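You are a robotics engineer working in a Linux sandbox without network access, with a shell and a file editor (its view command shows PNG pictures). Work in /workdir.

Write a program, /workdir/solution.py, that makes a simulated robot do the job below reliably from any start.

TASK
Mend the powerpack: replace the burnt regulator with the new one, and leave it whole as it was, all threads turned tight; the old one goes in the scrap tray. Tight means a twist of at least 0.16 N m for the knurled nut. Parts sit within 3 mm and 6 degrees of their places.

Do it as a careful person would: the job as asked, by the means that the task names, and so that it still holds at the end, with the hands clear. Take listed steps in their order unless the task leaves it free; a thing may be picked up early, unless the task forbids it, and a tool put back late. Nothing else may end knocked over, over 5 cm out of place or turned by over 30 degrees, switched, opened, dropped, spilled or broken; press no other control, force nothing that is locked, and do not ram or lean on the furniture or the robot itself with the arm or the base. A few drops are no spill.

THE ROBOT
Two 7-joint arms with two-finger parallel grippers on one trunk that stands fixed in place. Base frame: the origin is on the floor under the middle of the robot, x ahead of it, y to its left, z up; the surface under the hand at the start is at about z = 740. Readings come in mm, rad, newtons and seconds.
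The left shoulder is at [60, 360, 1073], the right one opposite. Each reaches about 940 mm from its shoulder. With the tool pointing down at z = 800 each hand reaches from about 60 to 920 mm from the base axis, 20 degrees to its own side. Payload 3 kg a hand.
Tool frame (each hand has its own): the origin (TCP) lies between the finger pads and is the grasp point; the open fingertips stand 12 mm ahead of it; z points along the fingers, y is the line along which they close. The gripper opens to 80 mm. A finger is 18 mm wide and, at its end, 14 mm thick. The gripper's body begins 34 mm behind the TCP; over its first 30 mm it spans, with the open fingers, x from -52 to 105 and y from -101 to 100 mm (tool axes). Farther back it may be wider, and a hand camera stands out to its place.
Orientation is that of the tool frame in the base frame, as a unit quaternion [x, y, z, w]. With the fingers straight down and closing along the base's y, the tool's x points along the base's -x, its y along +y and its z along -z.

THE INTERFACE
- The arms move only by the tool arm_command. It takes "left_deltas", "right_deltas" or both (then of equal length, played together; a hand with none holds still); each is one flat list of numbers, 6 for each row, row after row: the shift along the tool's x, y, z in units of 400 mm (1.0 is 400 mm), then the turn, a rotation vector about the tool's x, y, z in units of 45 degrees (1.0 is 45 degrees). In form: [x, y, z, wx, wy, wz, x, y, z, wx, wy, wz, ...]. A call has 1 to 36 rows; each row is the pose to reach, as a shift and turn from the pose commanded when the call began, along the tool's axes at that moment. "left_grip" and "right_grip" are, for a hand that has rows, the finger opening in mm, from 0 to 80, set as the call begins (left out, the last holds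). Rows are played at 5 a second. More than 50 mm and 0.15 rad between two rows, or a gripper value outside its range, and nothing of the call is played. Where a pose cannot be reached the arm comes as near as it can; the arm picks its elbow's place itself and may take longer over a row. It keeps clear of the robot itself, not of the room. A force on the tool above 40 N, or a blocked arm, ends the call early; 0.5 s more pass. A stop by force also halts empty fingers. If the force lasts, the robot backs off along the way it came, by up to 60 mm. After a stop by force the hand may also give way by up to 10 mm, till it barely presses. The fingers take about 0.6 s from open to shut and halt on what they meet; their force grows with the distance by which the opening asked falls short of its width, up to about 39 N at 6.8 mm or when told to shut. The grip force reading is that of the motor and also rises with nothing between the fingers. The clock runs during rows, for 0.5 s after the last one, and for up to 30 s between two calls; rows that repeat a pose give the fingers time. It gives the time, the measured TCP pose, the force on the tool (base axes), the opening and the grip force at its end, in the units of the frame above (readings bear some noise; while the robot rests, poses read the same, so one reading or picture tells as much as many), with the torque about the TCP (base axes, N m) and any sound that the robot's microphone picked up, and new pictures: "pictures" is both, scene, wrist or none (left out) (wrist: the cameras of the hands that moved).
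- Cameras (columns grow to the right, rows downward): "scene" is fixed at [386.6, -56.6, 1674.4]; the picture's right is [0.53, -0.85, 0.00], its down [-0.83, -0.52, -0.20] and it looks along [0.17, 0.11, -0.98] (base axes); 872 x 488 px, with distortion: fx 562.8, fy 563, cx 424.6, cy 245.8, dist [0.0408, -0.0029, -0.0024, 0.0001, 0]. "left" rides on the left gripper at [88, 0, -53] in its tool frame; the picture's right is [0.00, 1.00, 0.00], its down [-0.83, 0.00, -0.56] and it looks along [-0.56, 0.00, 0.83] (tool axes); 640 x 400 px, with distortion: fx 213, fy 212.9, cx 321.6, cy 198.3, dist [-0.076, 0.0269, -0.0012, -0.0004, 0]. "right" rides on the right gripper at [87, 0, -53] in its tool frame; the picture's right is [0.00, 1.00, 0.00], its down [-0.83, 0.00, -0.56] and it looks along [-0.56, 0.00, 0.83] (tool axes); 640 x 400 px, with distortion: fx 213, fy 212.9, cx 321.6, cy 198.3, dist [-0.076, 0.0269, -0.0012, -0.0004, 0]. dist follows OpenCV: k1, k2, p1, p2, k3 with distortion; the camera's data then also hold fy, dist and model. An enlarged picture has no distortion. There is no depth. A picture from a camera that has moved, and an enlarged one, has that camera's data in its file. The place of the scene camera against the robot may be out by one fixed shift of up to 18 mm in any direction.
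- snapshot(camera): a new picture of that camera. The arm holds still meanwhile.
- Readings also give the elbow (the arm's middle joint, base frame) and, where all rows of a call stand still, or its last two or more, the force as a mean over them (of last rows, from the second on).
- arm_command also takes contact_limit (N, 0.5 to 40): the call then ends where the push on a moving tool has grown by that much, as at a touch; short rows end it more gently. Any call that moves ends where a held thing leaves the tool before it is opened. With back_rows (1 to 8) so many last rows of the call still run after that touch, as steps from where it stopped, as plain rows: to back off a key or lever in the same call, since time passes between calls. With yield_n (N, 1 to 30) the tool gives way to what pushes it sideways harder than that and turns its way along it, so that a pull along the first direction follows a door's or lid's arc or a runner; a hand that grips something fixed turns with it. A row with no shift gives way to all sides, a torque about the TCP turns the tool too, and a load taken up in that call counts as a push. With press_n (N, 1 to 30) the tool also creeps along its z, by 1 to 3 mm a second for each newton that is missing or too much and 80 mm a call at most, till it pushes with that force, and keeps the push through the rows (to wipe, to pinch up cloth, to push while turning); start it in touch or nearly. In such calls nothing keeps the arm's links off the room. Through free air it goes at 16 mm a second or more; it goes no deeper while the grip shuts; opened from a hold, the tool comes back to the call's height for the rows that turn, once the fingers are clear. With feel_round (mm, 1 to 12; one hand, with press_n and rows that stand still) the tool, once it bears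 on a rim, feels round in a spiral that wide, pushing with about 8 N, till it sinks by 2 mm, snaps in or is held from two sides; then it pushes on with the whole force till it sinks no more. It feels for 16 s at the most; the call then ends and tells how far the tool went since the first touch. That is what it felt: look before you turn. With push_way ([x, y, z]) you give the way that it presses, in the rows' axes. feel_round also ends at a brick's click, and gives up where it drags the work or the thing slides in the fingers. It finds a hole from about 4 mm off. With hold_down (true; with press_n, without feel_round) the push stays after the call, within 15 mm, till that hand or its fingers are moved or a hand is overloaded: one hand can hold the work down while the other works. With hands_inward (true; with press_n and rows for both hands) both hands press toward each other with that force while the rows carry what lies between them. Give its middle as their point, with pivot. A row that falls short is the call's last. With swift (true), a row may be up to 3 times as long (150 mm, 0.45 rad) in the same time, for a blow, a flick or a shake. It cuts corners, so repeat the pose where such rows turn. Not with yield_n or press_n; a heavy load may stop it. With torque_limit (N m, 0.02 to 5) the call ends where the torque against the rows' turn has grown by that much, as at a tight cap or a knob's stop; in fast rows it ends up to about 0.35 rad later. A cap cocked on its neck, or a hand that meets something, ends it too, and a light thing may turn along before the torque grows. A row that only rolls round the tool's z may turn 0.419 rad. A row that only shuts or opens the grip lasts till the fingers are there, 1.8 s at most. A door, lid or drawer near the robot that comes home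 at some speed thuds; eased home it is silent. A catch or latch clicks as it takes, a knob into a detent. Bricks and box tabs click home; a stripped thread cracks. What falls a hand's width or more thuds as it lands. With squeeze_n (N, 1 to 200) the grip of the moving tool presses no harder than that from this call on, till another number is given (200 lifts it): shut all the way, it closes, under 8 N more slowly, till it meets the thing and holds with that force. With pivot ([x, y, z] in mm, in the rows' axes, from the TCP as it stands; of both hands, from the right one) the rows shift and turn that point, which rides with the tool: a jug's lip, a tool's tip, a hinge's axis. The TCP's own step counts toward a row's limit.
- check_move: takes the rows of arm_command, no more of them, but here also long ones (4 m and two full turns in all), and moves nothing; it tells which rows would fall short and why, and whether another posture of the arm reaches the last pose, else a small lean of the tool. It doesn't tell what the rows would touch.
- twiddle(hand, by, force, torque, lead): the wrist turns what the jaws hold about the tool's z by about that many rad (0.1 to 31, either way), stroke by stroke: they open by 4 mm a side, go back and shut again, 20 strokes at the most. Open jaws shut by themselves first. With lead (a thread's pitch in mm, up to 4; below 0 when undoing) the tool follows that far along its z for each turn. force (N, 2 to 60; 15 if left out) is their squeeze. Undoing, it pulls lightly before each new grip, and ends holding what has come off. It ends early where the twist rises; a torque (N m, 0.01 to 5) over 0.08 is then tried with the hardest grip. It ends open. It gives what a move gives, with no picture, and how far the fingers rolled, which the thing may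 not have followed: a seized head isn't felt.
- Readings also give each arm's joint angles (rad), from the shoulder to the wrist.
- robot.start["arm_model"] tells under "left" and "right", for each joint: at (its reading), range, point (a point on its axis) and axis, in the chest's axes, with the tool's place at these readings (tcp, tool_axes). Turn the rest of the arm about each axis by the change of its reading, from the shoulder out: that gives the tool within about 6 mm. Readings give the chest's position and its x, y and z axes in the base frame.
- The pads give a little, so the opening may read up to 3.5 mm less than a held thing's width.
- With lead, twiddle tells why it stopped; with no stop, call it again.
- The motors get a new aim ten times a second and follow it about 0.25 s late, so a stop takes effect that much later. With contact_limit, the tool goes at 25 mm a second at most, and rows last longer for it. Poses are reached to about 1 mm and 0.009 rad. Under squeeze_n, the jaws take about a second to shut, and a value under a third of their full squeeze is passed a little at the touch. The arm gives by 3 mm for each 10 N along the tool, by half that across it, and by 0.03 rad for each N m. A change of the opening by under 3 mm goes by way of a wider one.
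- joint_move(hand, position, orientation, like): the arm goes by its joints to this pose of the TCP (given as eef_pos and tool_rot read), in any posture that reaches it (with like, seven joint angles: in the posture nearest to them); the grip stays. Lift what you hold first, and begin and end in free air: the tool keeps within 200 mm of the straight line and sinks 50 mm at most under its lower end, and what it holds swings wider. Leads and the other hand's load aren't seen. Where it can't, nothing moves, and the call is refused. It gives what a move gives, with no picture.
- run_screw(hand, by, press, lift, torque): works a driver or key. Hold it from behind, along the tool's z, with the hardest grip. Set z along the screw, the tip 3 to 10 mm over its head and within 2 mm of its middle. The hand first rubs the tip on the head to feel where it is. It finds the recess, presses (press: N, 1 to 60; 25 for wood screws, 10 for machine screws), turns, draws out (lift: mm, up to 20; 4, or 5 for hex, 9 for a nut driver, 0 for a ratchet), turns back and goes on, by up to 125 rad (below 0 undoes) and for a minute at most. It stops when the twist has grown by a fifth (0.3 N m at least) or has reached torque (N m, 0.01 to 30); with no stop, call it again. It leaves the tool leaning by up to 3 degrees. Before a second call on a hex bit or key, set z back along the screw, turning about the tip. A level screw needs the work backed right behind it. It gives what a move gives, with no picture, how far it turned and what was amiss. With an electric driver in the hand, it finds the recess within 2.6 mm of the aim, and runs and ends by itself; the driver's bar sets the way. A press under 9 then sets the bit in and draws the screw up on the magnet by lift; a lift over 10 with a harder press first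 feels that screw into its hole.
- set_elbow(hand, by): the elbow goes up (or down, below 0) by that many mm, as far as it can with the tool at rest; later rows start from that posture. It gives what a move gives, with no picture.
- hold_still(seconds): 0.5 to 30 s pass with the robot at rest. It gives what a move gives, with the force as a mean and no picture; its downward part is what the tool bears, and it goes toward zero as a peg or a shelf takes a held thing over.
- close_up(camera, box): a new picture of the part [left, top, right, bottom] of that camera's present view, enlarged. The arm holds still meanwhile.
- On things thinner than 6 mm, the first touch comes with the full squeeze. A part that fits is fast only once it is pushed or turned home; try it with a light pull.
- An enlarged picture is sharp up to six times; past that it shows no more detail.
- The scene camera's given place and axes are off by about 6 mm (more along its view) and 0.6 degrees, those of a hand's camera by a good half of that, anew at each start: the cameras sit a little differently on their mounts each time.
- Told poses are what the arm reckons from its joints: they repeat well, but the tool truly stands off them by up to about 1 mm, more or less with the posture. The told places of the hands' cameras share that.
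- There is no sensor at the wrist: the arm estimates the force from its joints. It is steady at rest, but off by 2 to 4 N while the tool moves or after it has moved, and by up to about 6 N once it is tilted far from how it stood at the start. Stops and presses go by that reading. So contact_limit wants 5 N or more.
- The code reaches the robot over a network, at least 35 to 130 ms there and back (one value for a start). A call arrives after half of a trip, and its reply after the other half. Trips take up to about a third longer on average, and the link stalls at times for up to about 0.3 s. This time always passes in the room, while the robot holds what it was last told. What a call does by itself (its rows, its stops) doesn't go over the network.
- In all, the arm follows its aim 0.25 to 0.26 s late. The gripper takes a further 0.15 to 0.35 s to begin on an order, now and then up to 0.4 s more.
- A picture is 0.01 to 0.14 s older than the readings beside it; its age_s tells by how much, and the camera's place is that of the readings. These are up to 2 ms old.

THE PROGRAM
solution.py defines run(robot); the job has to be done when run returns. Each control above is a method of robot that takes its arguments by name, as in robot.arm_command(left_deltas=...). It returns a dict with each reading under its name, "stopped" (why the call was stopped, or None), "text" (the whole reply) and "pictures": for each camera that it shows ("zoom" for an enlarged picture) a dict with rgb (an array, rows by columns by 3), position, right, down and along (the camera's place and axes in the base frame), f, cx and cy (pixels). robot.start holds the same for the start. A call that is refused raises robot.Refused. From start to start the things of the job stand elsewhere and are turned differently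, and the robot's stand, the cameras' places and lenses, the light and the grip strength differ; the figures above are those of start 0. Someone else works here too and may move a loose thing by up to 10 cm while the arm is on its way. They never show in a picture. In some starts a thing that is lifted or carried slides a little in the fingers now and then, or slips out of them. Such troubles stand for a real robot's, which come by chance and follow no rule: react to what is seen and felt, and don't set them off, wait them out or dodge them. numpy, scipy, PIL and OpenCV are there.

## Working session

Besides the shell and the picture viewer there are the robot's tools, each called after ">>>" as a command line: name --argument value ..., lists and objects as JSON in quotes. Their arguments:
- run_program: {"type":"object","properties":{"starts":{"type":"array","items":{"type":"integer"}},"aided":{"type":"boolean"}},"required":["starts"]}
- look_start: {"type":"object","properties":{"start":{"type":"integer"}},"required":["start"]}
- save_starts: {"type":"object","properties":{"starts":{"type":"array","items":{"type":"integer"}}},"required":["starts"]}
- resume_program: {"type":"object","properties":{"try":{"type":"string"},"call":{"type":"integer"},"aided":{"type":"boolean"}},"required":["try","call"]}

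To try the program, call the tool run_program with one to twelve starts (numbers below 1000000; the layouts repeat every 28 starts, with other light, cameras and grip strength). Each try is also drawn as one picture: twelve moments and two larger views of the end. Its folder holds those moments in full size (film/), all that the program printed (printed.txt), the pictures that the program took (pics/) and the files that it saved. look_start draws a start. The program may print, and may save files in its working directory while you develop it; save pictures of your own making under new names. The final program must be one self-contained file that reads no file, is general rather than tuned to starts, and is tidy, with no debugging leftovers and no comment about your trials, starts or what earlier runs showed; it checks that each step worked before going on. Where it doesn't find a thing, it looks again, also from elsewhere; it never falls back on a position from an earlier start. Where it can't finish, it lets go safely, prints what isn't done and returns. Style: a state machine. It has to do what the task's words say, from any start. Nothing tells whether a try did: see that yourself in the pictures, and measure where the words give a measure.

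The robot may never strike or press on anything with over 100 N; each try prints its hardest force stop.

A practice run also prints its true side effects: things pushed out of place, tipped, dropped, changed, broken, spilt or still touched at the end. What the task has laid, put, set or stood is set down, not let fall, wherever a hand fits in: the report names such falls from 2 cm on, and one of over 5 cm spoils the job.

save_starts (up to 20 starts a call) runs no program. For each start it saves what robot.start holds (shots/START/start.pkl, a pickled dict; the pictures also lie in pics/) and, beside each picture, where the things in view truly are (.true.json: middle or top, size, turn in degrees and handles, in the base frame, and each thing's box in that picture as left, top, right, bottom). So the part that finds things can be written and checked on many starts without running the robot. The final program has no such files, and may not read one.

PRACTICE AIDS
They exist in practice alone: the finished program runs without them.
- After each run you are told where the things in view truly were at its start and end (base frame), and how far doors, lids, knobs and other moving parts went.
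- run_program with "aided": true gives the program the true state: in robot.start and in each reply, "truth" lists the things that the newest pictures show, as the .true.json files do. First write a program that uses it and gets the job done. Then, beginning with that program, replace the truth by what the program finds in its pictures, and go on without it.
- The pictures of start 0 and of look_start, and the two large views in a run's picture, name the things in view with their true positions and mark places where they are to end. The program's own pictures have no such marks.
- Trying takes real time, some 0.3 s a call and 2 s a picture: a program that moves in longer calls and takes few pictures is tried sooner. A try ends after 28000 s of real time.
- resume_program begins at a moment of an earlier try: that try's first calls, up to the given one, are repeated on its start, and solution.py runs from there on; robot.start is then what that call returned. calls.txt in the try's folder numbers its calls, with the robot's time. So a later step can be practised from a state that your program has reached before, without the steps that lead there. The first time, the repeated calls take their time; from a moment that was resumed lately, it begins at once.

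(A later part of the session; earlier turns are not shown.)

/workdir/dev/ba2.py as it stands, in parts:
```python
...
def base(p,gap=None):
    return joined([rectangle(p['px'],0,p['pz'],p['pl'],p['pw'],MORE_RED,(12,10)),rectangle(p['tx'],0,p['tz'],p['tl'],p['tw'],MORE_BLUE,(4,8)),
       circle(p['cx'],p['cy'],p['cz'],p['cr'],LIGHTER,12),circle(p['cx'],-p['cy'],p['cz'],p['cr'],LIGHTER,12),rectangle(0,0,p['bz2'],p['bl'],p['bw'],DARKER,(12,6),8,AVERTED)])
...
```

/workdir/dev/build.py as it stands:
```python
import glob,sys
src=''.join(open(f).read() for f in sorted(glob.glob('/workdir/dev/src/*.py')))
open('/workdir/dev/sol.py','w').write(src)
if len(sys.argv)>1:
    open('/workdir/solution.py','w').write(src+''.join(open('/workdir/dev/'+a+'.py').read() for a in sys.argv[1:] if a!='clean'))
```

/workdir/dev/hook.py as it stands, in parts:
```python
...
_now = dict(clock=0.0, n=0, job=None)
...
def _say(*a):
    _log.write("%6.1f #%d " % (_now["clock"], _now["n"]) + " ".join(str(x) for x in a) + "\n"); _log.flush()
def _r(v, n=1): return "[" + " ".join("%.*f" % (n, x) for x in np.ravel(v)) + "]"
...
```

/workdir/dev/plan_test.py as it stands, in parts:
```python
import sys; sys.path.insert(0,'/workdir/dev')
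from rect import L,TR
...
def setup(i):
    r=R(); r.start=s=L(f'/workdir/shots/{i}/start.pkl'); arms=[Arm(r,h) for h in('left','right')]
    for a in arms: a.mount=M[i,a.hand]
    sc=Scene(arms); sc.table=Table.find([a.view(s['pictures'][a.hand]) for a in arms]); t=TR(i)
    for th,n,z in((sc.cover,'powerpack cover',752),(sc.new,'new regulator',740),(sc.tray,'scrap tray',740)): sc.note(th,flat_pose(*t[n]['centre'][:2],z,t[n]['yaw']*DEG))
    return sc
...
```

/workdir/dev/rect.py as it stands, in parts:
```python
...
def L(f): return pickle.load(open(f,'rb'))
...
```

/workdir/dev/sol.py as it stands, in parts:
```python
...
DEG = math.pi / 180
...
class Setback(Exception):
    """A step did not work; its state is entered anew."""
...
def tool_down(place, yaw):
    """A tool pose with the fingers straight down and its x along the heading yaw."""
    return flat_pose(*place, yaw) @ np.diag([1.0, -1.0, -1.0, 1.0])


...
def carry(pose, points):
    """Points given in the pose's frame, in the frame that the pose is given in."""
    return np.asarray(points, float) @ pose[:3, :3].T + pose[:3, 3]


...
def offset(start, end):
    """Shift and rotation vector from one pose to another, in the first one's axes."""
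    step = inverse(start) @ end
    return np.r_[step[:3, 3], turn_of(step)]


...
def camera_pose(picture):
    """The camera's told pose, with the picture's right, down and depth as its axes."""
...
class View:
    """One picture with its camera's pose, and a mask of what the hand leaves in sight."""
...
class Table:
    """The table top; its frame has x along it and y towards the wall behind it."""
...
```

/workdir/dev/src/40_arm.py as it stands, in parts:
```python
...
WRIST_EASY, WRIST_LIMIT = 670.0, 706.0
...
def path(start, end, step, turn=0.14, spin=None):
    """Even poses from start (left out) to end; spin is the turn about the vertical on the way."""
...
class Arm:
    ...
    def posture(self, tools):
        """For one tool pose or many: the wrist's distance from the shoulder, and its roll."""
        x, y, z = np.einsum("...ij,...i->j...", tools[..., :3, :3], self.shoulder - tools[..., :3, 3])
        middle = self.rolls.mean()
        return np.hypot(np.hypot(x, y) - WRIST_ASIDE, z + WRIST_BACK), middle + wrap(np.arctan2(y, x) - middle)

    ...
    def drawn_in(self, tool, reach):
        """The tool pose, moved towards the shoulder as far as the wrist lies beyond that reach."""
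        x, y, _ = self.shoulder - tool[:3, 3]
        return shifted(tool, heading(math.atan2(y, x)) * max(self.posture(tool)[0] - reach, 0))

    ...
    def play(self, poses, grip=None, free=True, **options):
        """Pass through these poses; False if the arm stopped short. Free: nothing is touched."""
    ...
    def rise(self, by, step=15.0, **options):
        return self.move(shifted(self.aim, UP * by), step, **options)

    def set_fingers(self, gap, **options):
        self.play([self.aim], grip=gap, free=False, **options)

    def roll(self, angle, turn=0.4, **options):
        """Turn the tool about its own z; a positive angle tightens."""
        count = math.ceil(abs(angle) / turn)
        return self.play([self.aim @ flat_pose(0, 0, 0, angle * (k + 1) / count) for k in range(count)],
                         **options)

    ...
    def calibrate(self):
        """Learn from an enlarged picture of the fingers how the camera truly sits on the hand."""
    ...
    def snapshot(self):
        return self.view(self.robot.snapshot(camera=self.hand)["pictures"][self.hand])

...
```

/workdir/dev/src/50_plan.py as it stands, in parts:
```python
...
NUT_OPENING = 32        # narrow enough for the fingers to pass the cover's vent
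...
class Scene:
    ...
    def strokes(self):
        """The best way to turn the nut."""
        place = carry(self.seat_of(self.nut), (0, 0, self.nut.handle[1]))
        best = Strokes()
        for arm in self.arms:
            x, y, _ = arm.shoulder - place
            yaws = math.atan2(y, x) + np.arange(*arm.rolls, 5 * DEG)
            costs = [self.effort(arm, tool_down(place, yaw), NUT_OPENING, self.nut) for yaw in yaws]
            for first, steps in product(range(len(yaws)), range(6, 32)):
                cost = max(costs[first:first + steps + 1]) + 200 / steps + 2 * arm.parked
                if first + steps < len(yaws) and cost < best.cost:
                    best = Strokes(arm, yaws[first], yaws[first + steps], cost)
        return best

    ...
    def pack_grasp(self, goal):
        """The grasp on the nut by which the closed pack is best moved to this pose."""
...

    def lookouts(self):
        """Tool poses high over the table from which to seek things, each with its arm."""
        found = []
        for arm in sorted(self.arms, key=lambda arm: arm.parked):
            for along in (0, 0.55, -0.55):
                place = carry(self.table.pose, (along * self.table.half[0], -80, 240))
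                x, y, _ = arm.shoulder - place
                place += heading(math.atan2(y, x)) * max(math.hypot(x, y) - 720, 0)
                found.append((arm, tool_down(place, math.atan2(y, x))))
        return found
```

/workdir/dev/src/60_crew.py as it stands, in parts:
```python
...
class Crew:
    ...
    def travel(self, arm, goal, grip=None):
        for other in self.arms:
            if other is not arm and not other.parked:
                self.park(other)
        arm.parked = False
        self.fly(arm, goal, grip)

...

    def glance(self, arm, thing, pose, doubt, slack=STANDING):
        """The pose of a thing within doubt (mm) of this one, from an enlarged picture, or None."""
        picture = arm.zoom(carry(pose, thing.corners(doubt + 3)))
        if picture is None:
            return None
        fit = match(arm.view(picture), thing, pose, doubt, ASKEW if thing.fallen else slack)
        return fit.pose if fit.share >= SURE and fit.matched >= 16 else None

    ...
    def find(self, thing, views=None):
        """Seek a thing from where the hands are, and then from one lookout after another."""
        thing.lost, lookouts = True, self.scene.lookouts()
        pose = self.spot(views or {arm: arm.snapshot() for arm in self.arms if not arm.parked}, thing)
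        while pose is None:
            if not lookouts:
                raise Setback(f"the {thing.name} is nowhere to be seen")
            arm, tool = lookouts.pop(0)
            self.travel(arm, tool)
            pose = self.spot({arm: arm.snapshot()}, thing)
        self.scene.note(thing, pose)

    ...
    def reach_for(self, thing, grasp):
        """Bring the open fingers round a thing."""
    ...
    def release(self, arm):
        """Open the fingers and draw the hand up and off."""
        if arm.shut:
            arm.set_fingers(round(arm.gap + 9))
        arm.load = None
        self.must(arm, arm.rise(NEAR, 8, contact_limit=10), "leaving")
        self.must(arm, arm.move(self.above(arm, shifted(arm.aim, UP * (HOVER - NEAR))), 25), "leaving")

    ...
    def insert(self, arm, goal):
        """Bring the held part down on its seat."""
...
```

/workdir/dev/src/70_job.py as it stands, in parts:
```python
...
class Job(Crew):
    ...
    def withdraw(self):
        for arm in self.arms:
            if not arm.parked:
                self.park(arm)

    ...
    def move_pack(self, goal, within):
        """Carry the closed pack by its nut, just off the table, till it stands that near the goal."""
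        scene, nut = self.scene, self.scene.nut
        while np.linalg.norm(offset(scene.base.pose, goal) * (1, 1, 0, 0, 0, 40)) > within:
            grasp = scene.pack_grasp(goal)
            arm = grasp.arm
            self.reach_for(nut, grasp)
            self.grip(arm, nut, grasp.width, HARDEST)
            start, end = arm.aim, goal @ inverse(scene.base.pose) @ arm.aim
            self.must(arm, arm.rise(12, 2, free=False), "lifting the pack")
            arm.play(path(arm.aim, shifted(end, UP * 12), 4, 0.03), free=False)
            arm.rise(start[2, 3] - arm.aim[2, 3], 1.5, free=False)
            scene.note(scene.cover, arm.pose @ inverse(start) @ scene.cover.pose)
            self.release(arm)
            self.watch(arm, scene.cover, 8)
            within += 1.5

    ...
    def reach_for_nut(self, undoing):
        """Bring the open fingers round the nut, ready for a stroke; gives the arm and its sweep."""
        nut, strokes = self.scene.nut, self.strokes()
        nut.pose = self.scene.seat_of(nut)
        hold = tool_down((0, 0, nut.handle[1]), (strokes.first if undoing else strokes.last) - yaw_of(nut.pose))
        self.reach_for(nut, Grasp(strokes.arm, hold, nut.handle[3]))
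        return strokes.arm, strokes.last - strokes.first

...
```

```bash
cd /workdir && for s in 4 8 20 27; do grep -A3 "'squeeze_n': 200" runs/020_start$s/log.txt | awk '$1<40 || $1>480' | grep -B1 -A2 " 6 {} " | cut -c1-120; done; python3 - <<'EOF'
def sub(path, old, new):
    s=open(path).read()
    assert s.count(old)==1, (path, old, s.count(old))
    open(path,'w').write(s.replace(old,new))
sub('dev/src/70_job.py','arm.rise(start[2, 3] - arm.aim[2, 3], 1.5, free=False)','arm.rise(start[2, 3] - 1.5 - arm.aim[2, 3], 1.5, free=False)')
sub('dev/src/70_job.py','''        for arm in self.arms:
            arm.calibrate()
        views = {arm: arm.snapshot() for arm in self.arms}
        scene.table = Table.find(views.values())
        if scene.table is None:
            raise Setback("the table is not in sight")
''','''        unsure = [arm for arm in self.arms if not arm.calibrate()]
        views = {arm: arm.snapshot() for arm in self.arms}
        scene.table = Table.find(views.values()) or Table.find([self.overview()])
        if scene.table is None:
            raise Setback("the table is not in sight")
        for arm in unsure:
            self.travel(arm, scene.lookout(arm, 0))
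            arm.calibrate()
''')
sub('dev/src/60_crew.py','''    def glance(self, arm''','''    def overview(self):
        """The view of the scene camera."""
        picture = self.robot.snapshot(camera="scene")["pictures"]["scene"]
        return View(picture, camera_pose(picture))

    def glance(self, arm''')
sub('dev/src/60_crew.py','''        thing.lost, lookouts = True, self.scene.lookouts()
''','''        thing.lost = True
        lookouts = list(product(sorted(self.arms, key=lambda arm: arm.parked), (0, 0.55, -0.55)))
''')
sub('dev/src/60_crew.py','''            arm, tool = lookouts.pop(0)
            self.travel(arm, tool)
''','''            arm, along = lookouts.pop(0)
            self.travel(arm, self.scene.lookout(arm, along))
''')
s=open('dev/src/50_plan.py').read()
i=s.index('    def lookouts(self):')
s=s[:i]+'''    def lookout(self, arm, along):
        """A tool pose high over the table, that share of the way from its middle to its end."""
        place = carry(self.table.pose, (along * self.table.half[0], -80, 240))
        x, y, _ = arm.shoulder - place
        return arm.drawn_in(tool_down(place, math.atan2(y, x)), WRIST_EASY - 30)
'''
open('dev/src/50_plan.py','w').write(s)
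open('dev/audit.py','w').write('''

_run2 = run
def run(robot):
    _run2(robot)
    job = _now["job"]
    try:
        if job.scene.strokes().arm is None:
            g = job.scene.pack_grasp(job.scene.base.pose); job.reach_for(job.scene.nut, g); arm = g.arm
        else: arm, _ = job.reach_for_nut(False)
    except Setback: return
    def tz():
        arm.play([arm.aim] * 2, free=False); return arm.reading[arm.hand + "_ft_torque"][2]
    out = []
    for k in range(4):
        arm.set_fingers(0, squeeze_n=200); a = tz(); p = arm.pose
        arm.roll(0.035, 0.035, free=False); b = tz(); q = arm.pose
        arm.set_fingers(NUT_OPENING); c = tz()
        out.append((b - a, b - c, offset(p, q)[5] / DEG))
    _say("AUDIT", _r(out, 2), "grip", arm.reading[arm.hand + "_gripper_force"])
    print("AUDIT", _r(np.array(out)[:, 0], 2), _r(np.array(out)[:, 1], 2), _r(np.array(out)[:, 2], 1))
    job.release(arm); job.withdraw()
''')
EOF
python3 dev/build.py hook audit && python3 -c "import solution" && python3 - <<'EOF'
import sys; sys.path.insert(0,'/workdir/dev')
from plan_test import *
worst=0
for i in list(range(28))+list(range(900,920)):
    sc=setup(i); s=L(f'/workdir/shots/{i}/start.pkl'); p=s['pictures']['scene']
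    t=Table.find([View(p,camera_pose(p))])
    print(i, None if t is None else (np.round(offset(sc.table.pose,t.pose)*[1,1,1,57,57,57])[[0,1,5]], np.round(t.half), np.round(sc.table.half)), [ '%.0f'%a.posture(sc.lookout(a,k))[0] for a in sc.arms for k in (0,.55,-.55)])
EOF
```

```text
  13.9 #15   l 1 {'squeeze_n': 200, 'left_grip': 0.0} [697.6 -49.4 818.9] yaw 132 F [-1.7 -1.0 1.0] Tz 0.07 gap 22.7 40.
  15.7 #16   l 6 {} [697.2 -48.6 828.7] yaw 132 F [-1.3 1.3 -16.0] Tz -0.22 gap 22.7 39.6   
  17.9 #17   l 8 {} [677.9 -29.9 831.0] yaw 132 F [0.2 0.6 -15.2] Tz -0.07 gap 22.7 39.9   
  20.1 #18   l 8 {} [677.4 -30.3 818.9] yaw 132 F [0.5 1.5 -15.1] Tz 0.05 gap 22.7 40.1   
--
 519.5 #378   l 1 {'squeeze_n': 200, 'left_grip': 0.0} [678.0 -30.9 819.4] yaw 132 F [-1.1 0.1 2.0] Tz -0.17 gap 22.9 40
 521.3 #379   l 6 {} [678.3 -31.0 830.4] yaw 132 F [0.0 -0.8 -13.7] Tz -0.14 gap 22.7 40.2   
 523.3 #380   l 7 {} [696.4 -50.0 830.6] yaw 132 F [-1.1 0.7 -15.0] Tz -0.22 gap 22.7 40.1   
 525.5 #381   l 8 {} [696.3 -50.0 819.5] yaw 132 F [0.4 -0.1 -12.4] Tz 0.00 gap 22.7 40.0   
  13.1 #15   l 1 {'squeeze_n': 200, 'left_grip': 0.0} [632.8 -105.9 819.5] yaw 140 F [0.5 0.2 1.6] Tz -0.04 gap 23.0 43.
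  14.9 #16   l 6 {} [631.4 -105.0 827.8] yaw 140 F [-2.2 -0.1 -16.7] Tz -0.12 gap 23.0 43.5   
  17.5 #17   l 10 {} [606.0 -77.4 831.4] yaw 125 F [0.4 -1.5 -14.2] Tz -0.05 gap 23.0 43.6   
  19.7 #18   l 8 {} [606.2 -77.2 820.0] yaw 125 F [-1.5 -1.2 -11.5] Tz 0.04 gap 23.0 43.0   
--
  30.9 #29   l 1 {'squeeze_n': 200, 'left_grip': 0.0} [606.0 -78.1 818.9] yaw 67 F [-0.2 0.4 1.8] Tz -0.01 gap 23.0 42.9
  32.7 #30   l 6 {} [606.9 -76.9 819.1] yaw -157 F [0.3 2.8 2.5] Tz -0.20 gap 23.0 43.5   
  34.0 #31   l 1 {'left_grip': 32.0} [605.6 -78.6 819.0] yaw -158 F [-0.3 0.4 0.9] Tz -0.12 gap 32.0 0.1   
  35.8 #32   l 6 {} [606.2 -77.8 818.7] yaw 67 F [0.3 0.8 1.2] Tz -0.06 gap 32.0 0.0   
--
--
--
 525.8 #391   l 1 {'squeeze_n': 200, 'left_grip': 0.0} [605.6 -78.0 819.3] yaw 124 F [-1.9 0.5 2.1] Tz 0.05 gap 22.7 42.
 527.6 #392   l 6 {} [606.1 -77.4 831.3] yaw 124 F [-0.7 0.4 -13.0] Tz -0.01 gap 22.7 43.1   
 530.2 #393   l 10 {} [631.9 -104.6 831.3] yaw 140 F [-1.2 1.6 -13.9] Tz -0.16 gap 22.7 43.0   
 532.4 #394   l 8 {} [632.0 -104.4 820.4] yaw 140 F [-2.3 0.3 -9.9] Tz 0.05 gap 22.7 42.6   
  13.2 #15   l 1 {'squeeze_n': 200, 'left_grip': 0.0} [668.7 -12.9 818.8] yaw 127 F [-1.5 1.4 1.3] Tz 0.04 gap 22.9 28.7
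  15.0 #16   l 6 {} [668.6 -13.3 830.3] yaw 127 F [0.1 0.3 -16.0] Tz -0.07 gap 22.9 29.5   
  17.5 #17   l 9 {} [644.1 -4.2 830.9] yaw 112 F [0.9 0.2 -15.3] Tz 0.01 gap 22.9 28.6   
  19.8 #18   l 8 {} [644.2 -3.8 819.1] yaw 112 F [0.7 -0.4 -12.2] Tz 0.04 gap 22.9 29.2   
--
 480.6 #353   l 1 {'squeeze_n': 200, 'left_grip': 0.0} [643.4 -4.1 819.5] yaw 112 F [0.9 0.2 2.4] Tz 0.05 gap 23.3 28.8 
 482.5 #354   l 6 {} [643.0 -3.9 832.1] yaw 112 F [-0.6 -0.4 -14.5] Tz -0.04 gap 23.3 29.7   
 485.6 #355   l 9 {} [667.5 -13.3 832.0] yaw 127 F [-1.4 -0.4 -14.6] Tz 0.04 gap 23.3 29.0   
 487.9 #356   l 8 {} [667.7 -12.9 819.8] yaw 127 F [-0.9 -0.6 -12.4] Tz 0.09 gap 23.3 28.8   
  14.0 #15   r 1 {'squeeze_n': 200, 'right_grip': 0.0} [799.5 -64.3 821.7] yaw 134 F [2.6 -0.1 0.5] Tz 0.21 gap 22.6 44.
  16.2 #16   r 6 {} [799.5 -63.8 833.4] yaw 134 F [1.7 -0.8 -15.1] Tz 0.00 gap 22.6 43.9   
  18.9 #17   r 11 {} [756.7 -68.1 832.8] yaw 134 F [2.2 -0.3 -14.6] Tz 0.12 gap 22.6 44.6   
  21.1 #18   r 8 {} [756.2 -68.2 821.5] yaw 134 F [-0.2 0.1 -12.1] Tz 0.23 gap 22.6 44.3   
--
 492.9 #360   r 1 {'squeeze_n': 200, 'right_grip': 0.0} [755.6 -67.6 821.0] yaw 134 F [0.1 -2.9 2.6] Tz 0.10 gap 23.0 44
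 494.8 #361   r 6 {} [755.5 -67.3 832.5] yaw 134 F [1.5 -0.9 -14.2] Tz 0.02 gap 23.0 44.4   
 497.7 #362   r 11 {} [798.1 -62.9 832.0] yaw 134 F [1.2 -1.4 -14.4] Tz 0.15 gap 23.0 43.9   
 499.8 #363   r 8 {} [797.9 -62.8 820.9] yaw 134 F [1.3 -1.9 -12.3] Tz 0.29 gap 23.0 44.5   
0 (array([ 1., 24., -1.]), array([320., 202.]), array([320., 201.])) ['537', '504', '613', '638', '467', '642']
1 (array([0., 7., 0.]), array([318., 200.]), array([322., 202.])) ['490', '454', '572', '634', '461', '642']
2 (array([-4.,  7.,  0.]), array([322., 202.]), array([315., 204.])) ['627', '598', '641', '640', '488', '642']
3 (array([ 0., 17.,  0.]), array([320., 198.]), array([304., 206.])) ['642', '642', '643', '430', '273', '592']
4 (array([-2., -4.,  0.]), array([315., 198.]), array([318., 201.])) ['534', '503', '610', '634', '464', '642']
5 (array([-17.,   1.,   0.]), array([321., 202.]), array([318., 204.])) ['625', '598', '641', '640', '484', '642']
6 (array([-4., 11., -0.]), array([315., 199.]), array([317., 204.])) ['625', '597', '641', '640', '488', '642']
7 (array([20., -2., -0.]), array([318., 202.]), array([318., 202.])) ['491', '454', '574', '639', '468', '642']
8 (array([-12., -12.,   1.]), array([319., 201.]), array([320., 198.])) ['493', '457', '575', '633', '461', '642']
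9 (array([ 4., 11., -1.]), array([316., 199.]), array([314., 204.])) ['642', '641', '643', '418', '256', '586']
10 (array([ 7., 15.,  1.]), array([319., 201.]), array([317., 205.])) ['582', '550', '640', '640', '480', '642']
11 (array([ 4.,  3., -0.]), array([320., 202.]), array([315., 209.])) ['624', '594', '641', '640', '490', '642']
12 (array([-20.,  16.,  -1.]), array([321., 204.]), array([314., 204.])) ['580', '549', '640', '640', '478', '642']
13 (array([-14.,  -3.,   0.]), array([321., 202.]), array([318., 199.])) ['536', '503', '612', '637', '467', '642']
14 (array([-15.,  -3.,  -0.]), array([317., 199.]), array([318., 198.])) ['535', '504', '609', '631', '461', '642']
15 (array([-7.,  5., -0.]), array([315., 199.]), array([317., 202.])) ['580', '550', '640', '640', '474', '642']
16 (array([17.,  1.,  0.]), array([315., 198.]), array([315., 204.])) ['580', '549', '640', '640', '476', '642']
17 (array([-6., -2.,  1.]), array([321., 202.]), array([317., 205.])) ['578', '547', '640', '640', '476', '642']
18 (array([-11.,  -5.,  -0.]), array([318., 201.]), array([319., 198.])) ['585', '555', '640', '640', '475', '642']
19 (array([-14.,  16.,   1.]), array([304., 200.]), array([315., 204.])) ['580', '549', '640', '640', '476', '642']
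20 (array([84., -6., -1.]), array([226., 201.]), array([317., 198.])) ['489', '454', '570', '632', '462', '642']
21 (array([11., -5.,  1.]), array([319., 201.]), array([318., 202.])) ['587', '554', '640', '640', '481', '642']
22 (array([31.,  7.,  1.]), array([300., 204.]), array([318., 201.])) ['580', '550', '640', '640', '474', '642']
23 (array([13., 18.,  0.]), array([317., 201.]), array([315., 208.])) ['576', '545', '640', '640', '475', '642']
24 (array([-19.,   2.,  -1.]), array([318., 200.]), array([321., 201.])) ['532', '500', '609', '634', '462', '642']
25 (array([-7., -0., -0.]), array([319., 200.]), array([320., 201.])) ['488', '453', '569', '632', '460', '642']
26 (array([-16.,  13.,  -0.]), array([318., 202.]), array([320., 208.])) ['640', '640', '641', '640', '496', '642']
27 (array([-28.,  -4.,   0.]), array([304., 201.]), array([318., 205.])) ['582', '551', '640', '640', '473', '642']
900 (array([72.,  3.,  0.]), array([250., 199.]), array([319., 201.])) ['536', '504', '612', '633', '463', '642']
901 (array([18.,  2.,  0.]), array([314., 197.]), array([318., 202.])) ['628', '599', '641', '640', '489', '642']
902 (array([-14.,  18.,  -0.]), array([320., 202.]), array([317., 211.])) ['620', '591', '641', '640', '487', '642']
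903 (array([13., -2.,  0.]), array([320., 201.]), array([315., 199.])) ['492', '456', '573', '634', '464', '642']
904 (array([24., -4., -0.]), array([280., 199.]), array([321., 198.])) ['489', '456', '570', '628', '456', '642']
905 (array([30.,  8., -1.]), array([310., 196.]), array([280., 204.])) ['642', '641', '643', '450', '304', '600']
906 (array([-7., -0., -0.]), array([320., 202.]), array([315., 201.])) ['579', '550', '640', '640', '473', '642']
907 (array([ 7., 24., -1.]), array([324., 205.]), array([313., 206.])) ['621', '594', '641', '640', '488', '642']
908 (array([-3., -3., -0.]), array([314., 197.]), array([317., 201.])) ['584', '552', '640', '640', '480', '642']
909 (array([-21.,  12.,  -0.]), array([321., 201.]), array([317., 199.])) ['537', '505', '612', '635', '466', '642']
910 (array([11.,  7.,  1.]), array([313., 198.]), array([318., 202.])) ['540', '506', '617', '640', '470', '642']
911 (array([-7., -1., -1.]), array([317., 199.]), array([321., 202.])) ['578', '549', '640', '640', '470', '642']
912 (array([ 4., -5.,  0.]), array([318., 201.]), array([314., 204.])) ['581', '551', '640', '640', '476', '642']
913 (array([ 1., 12., -1.]), array([319., 202.]), array([315., 202.])) ['579', '549', '640', '640', '475', '642']
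914 (array([-14.,  -4.,   0.]), array([320., 201.]), array([322., 202.])) ['579', '549', '640', '640', '473', '642']
915 (array([20., 17.,  0.]), array([315., 199.]), array([315., 202.])) ['581', '550', '640', '640', '476', '642']
916 (array([-1., -4.,  0.]), array([321., 202.]), array([317., 199.])) ['493', '457', '575', '636', '465', '642']
917 (array([-13.,  -5.,   1.]), array([315., 199.]), array([317., 205.])) ['580', '549', '640', '640', '474', '642']
918 (array([29., -2., -0.]), array([289., 204.]), array([317., 198.])) ['584', '554', '640', '640', '475', '642']
919 (array([14., 18.,  0.]), array([315., 199.]), array([321., 205.])) ['580', '548', '640', '640', '476', '642']
```

```bash
cd /workdir && sed -i 's/arm.rise(start\[2, 3\] - 1.5 - arm.aim\[2, 3\], 1.5, free=False)/arm.rise(start[2, 3] - 5 - arm.aim[2, 3], 1.5, contact_limit=10, free=False)/' dev/src/70_job.py && grep -n "contact_limit=10" dev/src/70_job.py && python3 dev/build.py hook audit && python3 -c "import solution"
```

```text
181:            arm.rise(start[2, 3] - 5 - arm.aim[2, 3], 1.5, contact_limit=10, free=False)
```

>>> run_program --starts '[14,15,17,19,21,22,23,25,16,24,7,11]' --aided true

```text
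start 14: the program ran to its end; ended at 435 s after 289 calls; force stops 0; side effects: none; picture: runs/021_start14/film.png
truly, at the start (base frame, mm): powerpack base middle [656.0, -43.0, 776.0], turned -83.0 degrees; new regulator middle [474.0, -26.0, 748.0], turned 139.0 degrees; powerpack cover middle [656.0, -43.0, 785.0], turned -83.0 degrees; knurled nut middle [654.0, -29.0, 812.0], turned -83.0 degrees; scrap top [788.0, 194.0, 744.0], turned -135.0 degrees; scrap tray middle [788.0, 194.0, 752.0], turned -135.0 degrees
truly, at the end (base frame, mm): powerpack base middle [656.0, -44.0, 776.0], turned -83.0 degrees; new regulator middle [459.0, -39.0, 757.0], turned 142.0 degrees; heat sink middle [510.0, 46.0, 751.0], turned -83.0 degrees; powerpack cover middle [555.0, -181.0, 773.0], turned 127.0 degrees; knurled nut middle [622.0, 136.0, 747.0], turned -177.0 degrees; burnt regulator middle [788.0, 193.0, 752.0], turned 45.0 degrees; scrap top [788.0, 194.0, 744.0], turned -135.0 degrees; scrap tray middle [788.0, 194.0, 752.0], turned -135.0 degrees
Setback while trying to seat the new regulator: the left arm stopped lifting the new regulator: stopped in row 5 (left hand): the held thing left the tool; the commanded pose is now the measured one.
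Setback while trying to seat the new regulator: the new regulator is nowhere to be seen.
Setback while trying to seat the new regulator: the new regulator is nowhere to be seen.
Setback while trying to seat the new regulator: the new regulator is nowhere to be seen.
Setback while trying to seat the new regulator: the new regulator is nowhere to be seen.
Setback while trying to seat the new regulator: the new regulator is nowhere to be seen.
Setback while trying to seat the new regulator: the new regulator is nowhere to be seen.
Setback while trying to seat the new regulator: the new regulator is nowhere to be seen.
Setback while trying to seat the new regulator: the new regulator is nowhere to be seen.
Not done: seat the new regulator; seat the heat sink; seat the cover; start the nut on its thread; turn the nut tight; put the pack back where it stood; take the hands clear.

start 15: the program ran to its end; ended at 560 s after 382 calls; force stops 0; side effects: none; picture: runs/021_start15/film.png
truly, at the start (base frame, mm): powerpack base middle [703.0, -92.0, 776.0], turned -150.0 degrees; new regulator middle [608.0, -14.0, 748.0], turned -167.0 degrees; powerpack cover middle [703.0, -92.0, 785.0], turned -150.0 degrees; knurled nut middle [715.0, -85.0, 812.0], turned -150.0 degrees; scrap top [824.0, 159.0, 744.0], turned -135.0 degrees; scrap tray middle [824.0, 159.0, 752.0], turned -135.0 degrees
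truly, at the end (base frame, mm): powerpack base middle [702.0, -92.0, 776.0], turned -150.0 degrees; new regulator middle [662.0, -115.0, 769.0], turned -149.0 degrees; powerpack cover middle [702.0, -92.0, 785.0], turned -150.0 degrees; knurled nut middle [714.0, -85.0, 812.0], turned -17.0 degrees; burnt regulator middle [810.0, 147.0, 752.0], turned 135.0 degrees; scrap top [824.0, 159.0, 744.0], turned -135.0 degrees
The powerpack is mended.
AUDIT [0.01 0.06 0.11 0.27] [-0.05 0.08 0.06 0.06] [1.7 1.9 1.9 2.0]

start 17: the program ran to its end; ended at 548 s after 408 calls; force stops 0; side effects: none; picture: runs/021_start17/film.png
truly, at the start (base frame, mm): powerpack base middle [685.0, 39.0, 776.0], turned -174.0 degrees; new regulator middle [603.0, -107.0, 748.0], turned 71.0 degrees; powerpack cover middle [685.0, 39.0, 785.0], turned -174.0 degrees; knurled nut middle [699.0, 40.0, 812.0], turned -174.0 degrees; scrap top [824.0, 159.0, 744.0], turned -135.0 degrees
truly, at the end (base frame, mm): powerpack base middle [684.0, 39.0, 776.0], turned -175.0 degrees; new regulator middle [638.0, 34.0, 769.0], turned -175.0 degrees; powerpack cover middle [684.0, 39.0, 785.0], turned -175.0 degrees; knurled nut middle [698.0, 40.0, 812.0], turned 152.0 degrees; burnt regulator middle [816.0, 152.0, 752.0], turned -164.0 degrees; scrap top [824.0, 159.0, 744.0], turned -135.0 degrees
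Setback while trying to start the nut on its thread: the knurled nut does not sit well enough in the fingers.
The powerpack is mended.
AUDIT [0.18 0.01 0.01 0.04] [0.07 0.17 0.19 0.17] [1.6 1.7 1.7 1.8]

start 19: the program ran to its end; ended at 579 s after 391 calls; force stops 0; side effects: none; picture: runs/021_start19/film.png
truly, at the start (base frame, mm): powerpack base middle [704.0, -3.0, 776.0], turned -103.0 degrees; new regulator middle [676.0, -197.0, 748.0], turned -64.0 degrees; powerpack cover middle [704.0, -3.0, 785.0], turned -103.0 degrees; knurled nut middle [707.0, 11.0, 812.0], turned -103.0 degrees; scrap top [824.0, 159.0, 744.0], turned -135.0 degrees; scrap tray middle [824.0, 159.0, 752.0], turned -135.0 degrees
truly, at the end (base frame, mm): powerpack base middle [704.0, -3.0, 776.0], turned -103.0 degrees; new regulator middle [695.0, -48.0, 769.0], turned -103.0 degrees; powerpack cover middle [705.0, -4.0, 785.0], turned -103.0 degrees; knurled nut middle [707.0, 10.0, 812.0], turned 3.0 degrees; burnt regulator middle [815.0, 151.0, 752.0], turned 30.0 degrees; scrap top [824.0, 159.0, 744.0], turned -135.0 degrees
Setback while trying to seat the new regulator: the right arm stopped on its way: stopped in row 9 (right hand): the held thing left the tool; the commanded pose is now the measured one.
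The powerpack is mended.
AUDIT [0.02 -0.04 0.37 0.07] [-0.06 0.00 0.20 -0.06] [2.0 1.7 2.0 1.7]

start 21: the program ran to its end; ended at 541 s after 372 calls; force stops 0; side effects: none; picture: runs/021_start21/film.png
truly, at the start (base frame, mm): powerpack base middle [721.0, -31.0, 776.0], turned -134.0 degrees; new regulator middle [528.0, -70.0, 748.0], turned -10.0 degrees; powerpack cover middle [721.0, -31.0, 785.0], turned -134.0 degrees; knurled nut middle [730.0, -21.0, 812.0], turned -134.0 degrees; scrap top [824.0, 159.0, 744.0], turned -135.0 degrees; scrap tray middle [824.0, 159.0, 752.0], turned -135.0 degrees
truly, at the end (base frame, mm): powerpack base middle [720.0, -31.0, 776.0], turned -134.0 degrees; new regulator middle [689.0, -64.0, 769.0], turned -134.0 degrees; powerpack cover middle [721.0, -32.0, 785.0], turned -134.0 degrees; knurled nut middle [730.0, -21.0, 812.0], turned 135.0 degrees; burnt regulator middle [815.0, 150.0, 752.0], turned 29.0 degrees; scrap top [824.0, 159.0, 744.0], turned -135.0 degrees
The powerpack is mended.
AUDIT [0.15 -0.04 0.07 0.07] [-0.01 -0.10 -0.09 -0.09] [1.8 2.1 1.7 1.8]

start 22: the program ran to its end; ended at 551 s after 379 calls; force stops 0; side effects: none; picture: runs/021_start22/film.png
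truly, at the start (base frame, mm): powerpack base middle [625.0, -77.0, 776.0], turned -99.0 degrees; new regulator middle [625.0, -261.0, 748.0], turned 144.0 degrees; powerpack cover middle [625.0, -77.0, 785.0], turned -99.0 degrees; knurled nut middle [627.0, -63.0, 812.0], turned -99.0 degrees; scrap top [764.0, 83.0, 744.0], turned -120.0 degrees; scrap tray middle [764.0, 83.0, 752.0], turned -120.0 degrees
truly, at the end (base frame, mm): powerpack base middle [625.0, -76.0, 776.0], turned -100.0 degrees; new regulator middle [617.0, -121.0, 769.0], turned -100.0 degrees; powerpack cover middle [625.0, -76.0, 785.0], turned -100.0 degrees; knurled nut middle [627.0, -63.0, 812.0], turned 40.0 degrees; burnt regulator middle [755.0, 68.0, 752.0], turned -30.0 degrees; scrap top [764.0, 83.0, 744.0], turned -120.0 degrees
The powerpack is mended.
AUDIT [0.16 0.10 0.19 0.00] [0.10 0.22 0.25 0.09] [1.7 1.8 1.7 2.1]

start 23: the program ran to its end; ended at 701 s after 492 calls; force stops 0; side effects: none; picture: runs/021_start23/film.png
truly, at the start (base frame, mm): powerpack base middle [649.0, 53.0, 776.0], turned -151.0 degrees; new regulator middle [707.0, -176.0, 748.0], turned -151.0 degrees; powerpack cover middle [649.0, 53.0, 785.0], turned -151.0 degrees; knurled nut middle [661.0, 60.0, 812.0], turned -151.0 degrees; scrap top [824.0, 159.0, 744.0], turned -135.0 degrees
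truly, at the end (base frame, mm): powerpack base middle [648.0, 53.0, 776.0], turned -151.0 degrees; new regulator middle [608.0, 30.0, 769.0], turned -151.0 degrees; powerpack cover middle [648.0, 52.0, 785.0], turned -151.0 degrees; knurled nut middle [660.0, 60.0, 812.0], turned -129.0 degrees; burnt regulator middle [810.0, 147.0, 752.0], turned 134.0 degrees; scrap top [824.0, 159.0, 744.0], turned -135.0 degrees
Setback while trying to start the nut on its thread: the knurled nut does not sit well enough in the fingers.
Setback while trying to start the nut on its thread: the knurled nut does not sit well enough in the fingers.
Setback while trying to start the nut on its thread: the knurled nut does not sit well enough in the fingers.
Setback while trying to start the nut on its thread: the right arm stopped on its way: stopped in row 12 (right hand): the held thing left the tool; the commanded pose is now the measured one.
Setback while trying to start the nut on its thread: the knurled nut does not sit well enough in the fingers.
The powerpack is mended.
AUDIT [0.03 0.10 0.07 0.19] [0.15 0.13 0.23 0.26] [1.8 1.7 1.7 2.0]

start 25: the program ran to its end; ended at 530 s after 366 calls; force stops 0; side effects: none; picture: runs/021_start25/film.png
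truly, at the start (base frame, mm): powerpack base middle [663.0, 24.0, 776.0], turned -102.0 degrees; new regulator middle [449.0, -106.0, 748.0], turned -93.0 degrees; powerpack cover middle [663.0, 24.0, 785.0], turned -102.0 degrees; knurled nut middle [666.0, 37.0, 812.0], turned -102.0 degrees; scrap top [753.0, 230.0, 744.0], turned -135.0 degrees; scrap tray middle [753.0, 230.0, 752.0], turned -135.0 degrees
truly, at the end (base frame, mm): powerpack base middle [663.0, 24.0, 776.0], turned -102.0 degrees; new regulator middle [653.0, -21.0, 769.0], turned -102.0 degrees; powerpack cover middle [663.0, 23.0, 785.0], turned -102.0 degrees; knurled nut middle [666.0, 37.0, 812.0], turned -116.0 degrees; burnt regulator middle [753.0, 231.0, 752.0], turned 45.0 degrees; scrap top [753.0, 230.0, 744.0], turned -135.0 degrees
The powerpack is mended.
AUDIT [-0.30 0.23 -0.09 -0.20] [-0.12 -0.01 0.02 -0.13] [2.1 2.0 1.8 1.7]

start 16: the program ran to its end; ended at 566 s after 416 calls; force stops 0; side effects: none; picture: runs/021_start16/film.png
truly, at the start (base frame, mm): powerpack base middle [752.0, -119.0, 776.0], turned -148.0 degrees; new regulator middle [662.0, 55.0, 748.0], turned 88.0 degrees; powerpack cover middle [752.0, -119.0, 785.0], turned -148.0 degrees; knurled nut middle [764.0, -111.0, 812.0], turned -148.0 degrees; scrap top [824.0, 159.0, 744.0], turned -135.0 degrees; scrap tray middle [824.0, 159.0, 752.0], turned -135.0 degrees
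truly, at the end (base frame, mm): powerpack base middle [753.0, -121.0, 776.0], turned -147.0 degrees; new regulator middle [714.0, -146.0, 769.0], turned -147.0 degrees; powerpack cover middle [753.0, -121.0, 785.0], turned -147.0 degrees; knurled nut middle [765.0, -114.0, 812.0], turned -175.0 degrees; burnt regulator middle [811.0, 148.0, 752.0], turned 135.0 degrees; scrap top [824.0, 159.0, 744.0], turned -135.0 degrees
The powerpack is mended.
AUDIT [-0.08 0.13 -0.08 0.09] [0.00 0.01 0.09 0.25] [1.9 1.6 1.8 1.9]

start 24: the program ran to its end; ended at 587 s after 436 calls; force stops 0; side effects: none; picture: runs/021_start24/film.png
truly, at the start (base frame, mm): powerpack base middle [661.0, -102.0, 776.0], turned -143.0 degrees; new regulator middle [594.0, 120.0, 748.0], turned -56.0 degrees; powerpack cover middle [661.0, -102.0, 785.0], turned -143.0 degrees; knurled nut middle [672.0, -93.0, 812.0], turned -143.0 degrees; scrap top [767.0, 67.0, 744.0], turned -73.0 degrees; scrap tray middle [767.0, 67.0, 752.0], turned -73.0 degrees
truly, at the end (base frame, mm): powerpack base middle [663.0, -102.0, 776.0], turned -144.0 degrees; new regulator middle [626.0, -129.0, 769.0], turned -145.0 degrees; powerpack cover middle [663.0, -102.0, 785.0], turned -144.0 degrees; knurled nut middle [674.0, -94.0, 812.0], turned -12.0 degrees; burnt regulator middle [766.0, 86.0, 752.0], turned -163.0 degrees; scrap top [767.0, 67.0, 744.0], turned -73.0 degrees
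Setback while trying to seat the cover: the cover was not where it had been seen.
The powerpack is mended.
AUDIT [0.05 0.19 0.24 -0.02] [0.19 0.14 0.20 0.17] [1.6 1.7 1.8 1.7]

start 7: the program ran to its end; ended at 535 s after 399 calls; force stops 0; side effects: none; picture: runs/021_start7/film.png
truly, at the start (base frame, mm): powerpack base middle [571.0, 15.0, 776.0], turned -122.0 degrees; new regulator middle [654.0, -96.0, 748.0], turned 14.0 degrees; powerpack cover middle [571.0, 15.0, 785.0], turned -122.0 degrees; knurled nut middle [578.0, 27.0, 812.0], turned -122.0 degrees; scrap top [753.0, 230.0, 744.0], turned -135.0 degrees; scrap tray middle [753.0, 230.0, 752.0], turned -135.0 degrees
truly, at the end (base frame, mm): powerpack base middle [570.0, 14.0, 776.0], turned -121.0 degrees; new regulator middle [547.0, -25.0, 769.0], turned -121.0 degrees; powerpack cover middle [570.0, 15.0, 785.0], turned -121.0 degrees; knurled nut middle [578.0, 26.0, 812.0], turned 122.0 degrees; burnt regulator middle [754.0, 231.0, 752.0], turned 45.0 degrees; scrap top [753.0, 230.0, 744.0], turned -135.0 degrees
The powerpack is mended.
AUDIT [-0.13 0.00 0.02 0.09] [0.09 -0.01 0.07 0.05] [2.0 1.5 1.6 2.3]

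start 11: the program ran to its end; ended at 588 s after 438 calls; force stops 0; side effects: none; picture: runs/021_start11/film.png
truly, at the start (base frame, mm): powerpack base middle [639.0, 8.0, 776.0], turned -127.0 degrees; new regulator middle [780.0, 55.0, 748.0], turned 125.0 degrees; powerpack cover middle [639.0, 8.0, 785.0], turned -127.0 degrees; knurled nut middle [647.0, 20.0, 812.0], turned -127.0 degrees; scrap top [859.0, 124.0, 744.0], turned -135.0 degrees
truly, at the end (base frame, mm): powerpack base middle [638.0, 7.0, 776.0], turned -127.0 degrees; new regulator middle [610.0, -30.0, 769.0], turned -127.0 degrees; powerpack cover middle [638.0, 7.0, 785.0], turned -127.0 degrees; knurled nut middle [646.0, 18.0, 812.0], turned 161.0 degrees; burnt regulator middle [856.0, 114.0, 752.0], turned 31.0 degrees; scrap top [859.0, 124.0, 744.0], turned -135.0 degrees
Setback while trying to start the nut on its thread: the knurled nut does not go on its seat.
The powerpack is mended.
AUDIT [0.25 0.24 0.04 -0.08] [0.22 0.11 0.02 0.10] [2.0 2.1 2.0 1.6]
```

```bash
cd /workdir; python3 dev/sum.py runs/021_start{14,17,23,11,24,19,16} 2>&1 | grep -v -E "SURVEY|cl: 9\} .* STOP" | cut -c1-190 | awk '/021_start14/{c=0} {c++} !(c>14 && f14) {print} /021_start14/{f14=1} /021_start17/{f14=0; print}' | head -120
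```

```text
### 021_start14  435.1 #289 !!!!! SETBACK the knurled nut was not where it h
   FIT_NEW #171 l 5 {} [474.0 -25.7 852.9] yaw -41 F [-0.8 0.1 -0.7] Tz -0.09 gap 15.3 0.1 STOP row 5 (left hand): the held thing left the tool; the commanded pose is now the
   FIT_NEW #171 !!!!! SETBACK the left arm stopped lifting the new regulator: row 5 (left hand): the held thing left the tool; the commanded pose is now the measured one
   FIT_NEW #186 !!!!! SETBACK the new regulator is nowhere to be seen
   FIT_NEW #200 !!!!! SETBACK the new regulator is nowhere to be seen
   FIT_NEW #214 !!!!! SETBACK the new regulator is nowhere to be seen
   FIT_NEW #228 !!!!! SETBACK the new regulator is nowhere to be seen
   FIT_NEW #242 !!!!! SETBACK the new regulator is nowhere to be seen
   FIT_NEW #256 !!!!! SETBACK the new regulator is nowhere to be seen
   FIT_NEW #270 !!!!! SETBACK the new regulator is nowhere to be seen
   FIT_NEW #284 !!!!! SETBACK the new regulator is nowhere to be seen
   WITHDRAW #287 glance knurled nut share 0.24/46 NONE step [-1.3 -0.5 0.0] -0.0 ERR [30.8 -166.4 70.4] yaw 0.0 tilt 0.2/0 REL [0.31 -1.38 0.01 0.00 0.01 -0.00]
   WITHDRAW #289 !!!!! SETBACK the knurled nut was not where it had been seen
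### 021_start17  548.2 #408   l 18 {} [304.5 270.2 1150.0] yaw -150 F [0.1 -
### 021_start17  548.2 #408   l 18 {} [304.5 270.2 1150.0] yaw -150 F [0.1 -
   UNDO_NUT #92 load knurled nut share 0.56/41 step [0.0 0.0 -0.4] [0.0 -0.2 0.0] ERR [-0.2 0.7 -0.2] yaw 0.0 tilt 0.5/0
   SCRAP_OLD #151 glance scrap tray share 0.91/23 step [0.6 1.2 0.2] 0.2 ERR [-1.9 0.2 0.5] yaw 0.3 tilt 0.2/0 load
   SCRAP_OLD #161 glance scrap tray share 0.88/32 step [-0.2 -0.2 -0.0] -0.2 ERR [-2.1 0.1 0.5] yaw 0.1 tilt 0.2/0
   FIT_NEW #161 plan new regulator left turn 90 lean 0 skew 0 cost 21 RELAY [617 -122 740]
   FIT_NEW #193 glance powerpack base share 1.00/45 step [-2.3 -0.5 0.1] 0.1 ERR [-3.4 0.0 -0.8] yaw -0.4 tilt 0.2/0 load
   START_NUT #258 load knurled nut share 0.42/40 step [0.0 0.0 0.0] [0.0 0.0 0.0] ERR [-0.3 0.7 0.2] yaw 0.0 tilt 0.1/0
   START_NUT #258 !!!!! SETBACK the knurled nut does not sit well enough in the fingers
   START_NUT #280 load knurled nut share 0.52/42 step [-0.1 -0.1 0.1] [-0.0 0.3 0.0] ERR [-0.5 1.5 -0.7] yaw 0.0 tilt 0.5/0
### 021_start23  700.6 #492   l 17 {} [304.6 271.0 1148.8] yaw -150 F [0.7 2
   UNDO_NUT #102 glance knurled nut share 0.93/45 step [0.5 -0.4 0.1] 0.0 ERR [0.4 -1.9 0.1] yaw 0.0 tilt 0.0/0
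   LIFT_COVER #113 load cover share 0.97/92 step [0.0 0.1 -0.0] [0.0 -0.0 0.1] ERR [-0.6 -1.0 2.3] yaw 0.2 tilt 0.4/1
   FIT_NEW #163 plan new regulator right turn -90 lean 0 skew 0 cost 35 RELAY [686 -144 740]
   START_NUT #247 plan knurled nut left turn 15 lean 0 skew 0 cost 19 RELAY [483 -30 740]
   START_NUT #280 load knurled nut share 0.44/41 step [0.0 0.0 0.0] [0.0 0.0 0.0] ERR [-0.0 -0.5 0.7] yaw 0.0 tilt 0.5/1
   START_NUT #280 !!!!! SETBACK the knurled nut does not sit well enough in the fingers
   START_NUT #302 load knurled nut share 0.46/41 step [0.0 0.0 0.0] [0.0 0.0 0.0] ERR [0.0 0.3 0.2] yaw 0.0 tilt 0.3/0
   START_NUT #302 !!!!! SETBACK the knurled nut does not sit well enough in the fingers
   START_NUT #324 load knurled nut share 0.46/41 step [0.0 0.0 0.0] [0.0 0.0 0.0] ERR [0.2 0.5 0.4] yaw 0.0 tilt 0.1/0
   START_NUT #324 !!!!! SETBACK the knurled nut does not sit well enough in the fingers
   START_NUT #325 r 12 {} [731.4 -76.5 849.4] yaw -154 F [2.4 -0.7 -0.4] Tz -0.01 gap 11.5 0.1 STOP row 12 (right hand): the held thing left the tool; the commanded pose is now th ['heard: t
   START_NUT #325 !!!!! SETBACK the right arm stopped on its way: row 12 (right hand): the held thing left the tool; the commanded pose is now the measured one
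   START_NUT #342 load knurled nut share 0.41/41 step [0.0 0.0 0.0] [0.0 0.0 0.0] ERR [0.6 0.4 -0.0] yaw 0.0 tilt 0.1/0
   START_NUT #342 !!!!! SETBACK the knurled nut does not sit well enough in the fingers
   START_NUT #364 load knurled nut share 0.51/41 step [-0.3 -0.0 0.1] [0.0 0.9 -0.0] ERR [0.1 0.8 -0.1] yaw 0.0 tilt 0.8/0
   START_NUT #367 load knurled nut share 0.54/41 step [-0.2 0.0 0.0] [-0.0 0.7 -0.0] ERR [0.1 0.4 -0.1] yaw 0.0 tilt 0.9/0
   START_NUT #369 load knurled nut share 0.56/41 step [-0.1 0.0 -0.3] [0.0 0.4 0.0] ERR [0.4 -0.4 0.3] yaw 0.0 tilt 0.5/0
### 021_start11  587.7 #438   l 17 {} [304.9 269.9 1150.3] yaw -150 F [2.1 -
   FIT_NEW #160 plan new regulator left turn -90 lean 10 skew 0 cost 32 RELAY [789 232 740]
   START_NUT #263 load knurled nut share 0.74/39 step [-0.0 0.0 0.0] [-0.0 0.0 0.0] ERR [-1.9 0.3 0.8] yaw 0.0 tilt 0.1/1
   START_NUT #265 load knurled nut share 0.75/40 step [0.1 -0.0 -0.0] [-0.0 -0.6 -0.0] ERR [-1.9 0.8 0.8] yaw 0.0 tilt 0.6/0
   START_NUT #268 lower knurled nut height 1.7 off [-2.6 1.0 1.7 0.0 0.1 -0.3]
   START_NUT #269 load knurled nut share 0.70/40 step [0.2 0.0 -0.0] [0.0 -0.8 -0.0] ERR [-1.9 0.2 0.4] yaw 0.0 tilt 0.6/0
   START_NUT #272 lower knurled nut height 1.3 off [1.0 -0.0 1.3 0.1 -0.3 0.1]
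   START_NUT #280 lower knurled nut height 1.4 off [-0.9 -1.1 1.4 -0.1 -0.0 0.2]
   START_NUT #283 load knurled nut share 0.46/41 step [0.0 0.0 0.0] [0.0 0.0 0.0] ERR [0.8 -0.9 2.4] yaw 0.0 tilt 0.2/6
   START_NUT #287 !!!!! SETBACK the knurled nut does not go on its seat
   START_NUT #310 load knurled nut share 0.72/39 step [-0.1 0.0 -0.0] [-0.0 0.1 0.0] ERR [-2.0 0.1 1.4] yaw 0.0 tilt 0.3/1
### 021_start24  587.5 #436   l 20 {} [305.0 269.9 1150.5] yaw -150 F [0.3 -
   MAKE_ROOM #7 roomier [2 -14 0 0 0 0]
   MAKE_ROOM #18 r 12 {cl: 10} [665.8 -85.2 819.5] yaw 172 F [-0.9 2.4 -8.6] Tz -0.04 gap 22.7 38.9 STOP row 12 (right hand): the force on the tool changed by as much as was asked; the
   SCRAP_OLD #172 glance scrap tray share 0.89/35 step [-0.2 3.1 -0.2] -0.0 ERR [4.2 1.4 -0.3] yaw -0.0 tilt 0.2/0 load
   SCRAP_OLD #182 glance scrap tray share 0.70/44 step [0.2 -0.1 0.3] -0.0 ERR [4.4 1.3 0.0] yaw -0.1 tilt 0.3/0
   FIT_NEW #186 TRUTH moved powerpack cover [476.0, -24.0, 773.0] -143.0 -> [498.0, -88.0, 773.0] -143.0 0
   FIT_COVER #231 glance cover share 0.06/144 NONE step [2.2 3.7 0.0] 0.4 ERR [-20.6 68.0 0.1] yaw -0.0 tilt 0.2/0
   FIT_COVER #233 !!!!! SETBACK the cover was not where it had been seen
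   PUT_BACK #379 r 12 {cl: 10} [674.9 -94.5 818.9] yaw 172 F [-0.2 0.9 -10.5] Tz -0.04 gap 23.1 38.9 STOP row 12 (right hand): the force on the tool changed by as much as was asked; the
### 021_start19  579.0 #391   l 19 {} [305.0 270.8 1149.8] yaw -150 F [2.1 -
   FIT_NEW #167 plan new regulator right turn 180 lean 0 skew 0 cost 18 RELAY [640 -171 740]
   FIT_NEW #179 r 9 {} [639.5 -171.0 852.7] yaw -19 F [0.0 -1.1 0.9] Tz -0.09 gap 6.8 0.0 STOP row 9 (right hand): the held thing left the tool; the commanded pose is now the ['heard: thud']
   FIT_NEW #179 !!!!! SETBACK the right arm stopped on its way: row 9 (right hand): the held thing left the tool; the commanded pose is now the measured one
### 021_start16  566.5 #416   r 19 {} [303.7 -271.2 1147.7] yaw 150 F [-3.3 
   MAKE_ROOM #7 roomier [-9 -41 0 0 0 0]
   MAKE_ROOM #18 r 12 {cl: 10} [749.7 -73.2 818.8] yaw 122 F [-1.2 0.4 -9.8] Tz 0.04 gap 23.0 42.3 STOP row 12 (right hand): the force on the tool changed by as much as was asked; the
   PUT_BACK #360 r 12 {cl: 10} [764.1 -112.6 819.6] yaw 122 F [-0.2 0.7 -9.7] Tz 0.06 gap 22.6 41.9 STOP row 12 (right hand): the force on the tool changed by as much as was asked; the
```

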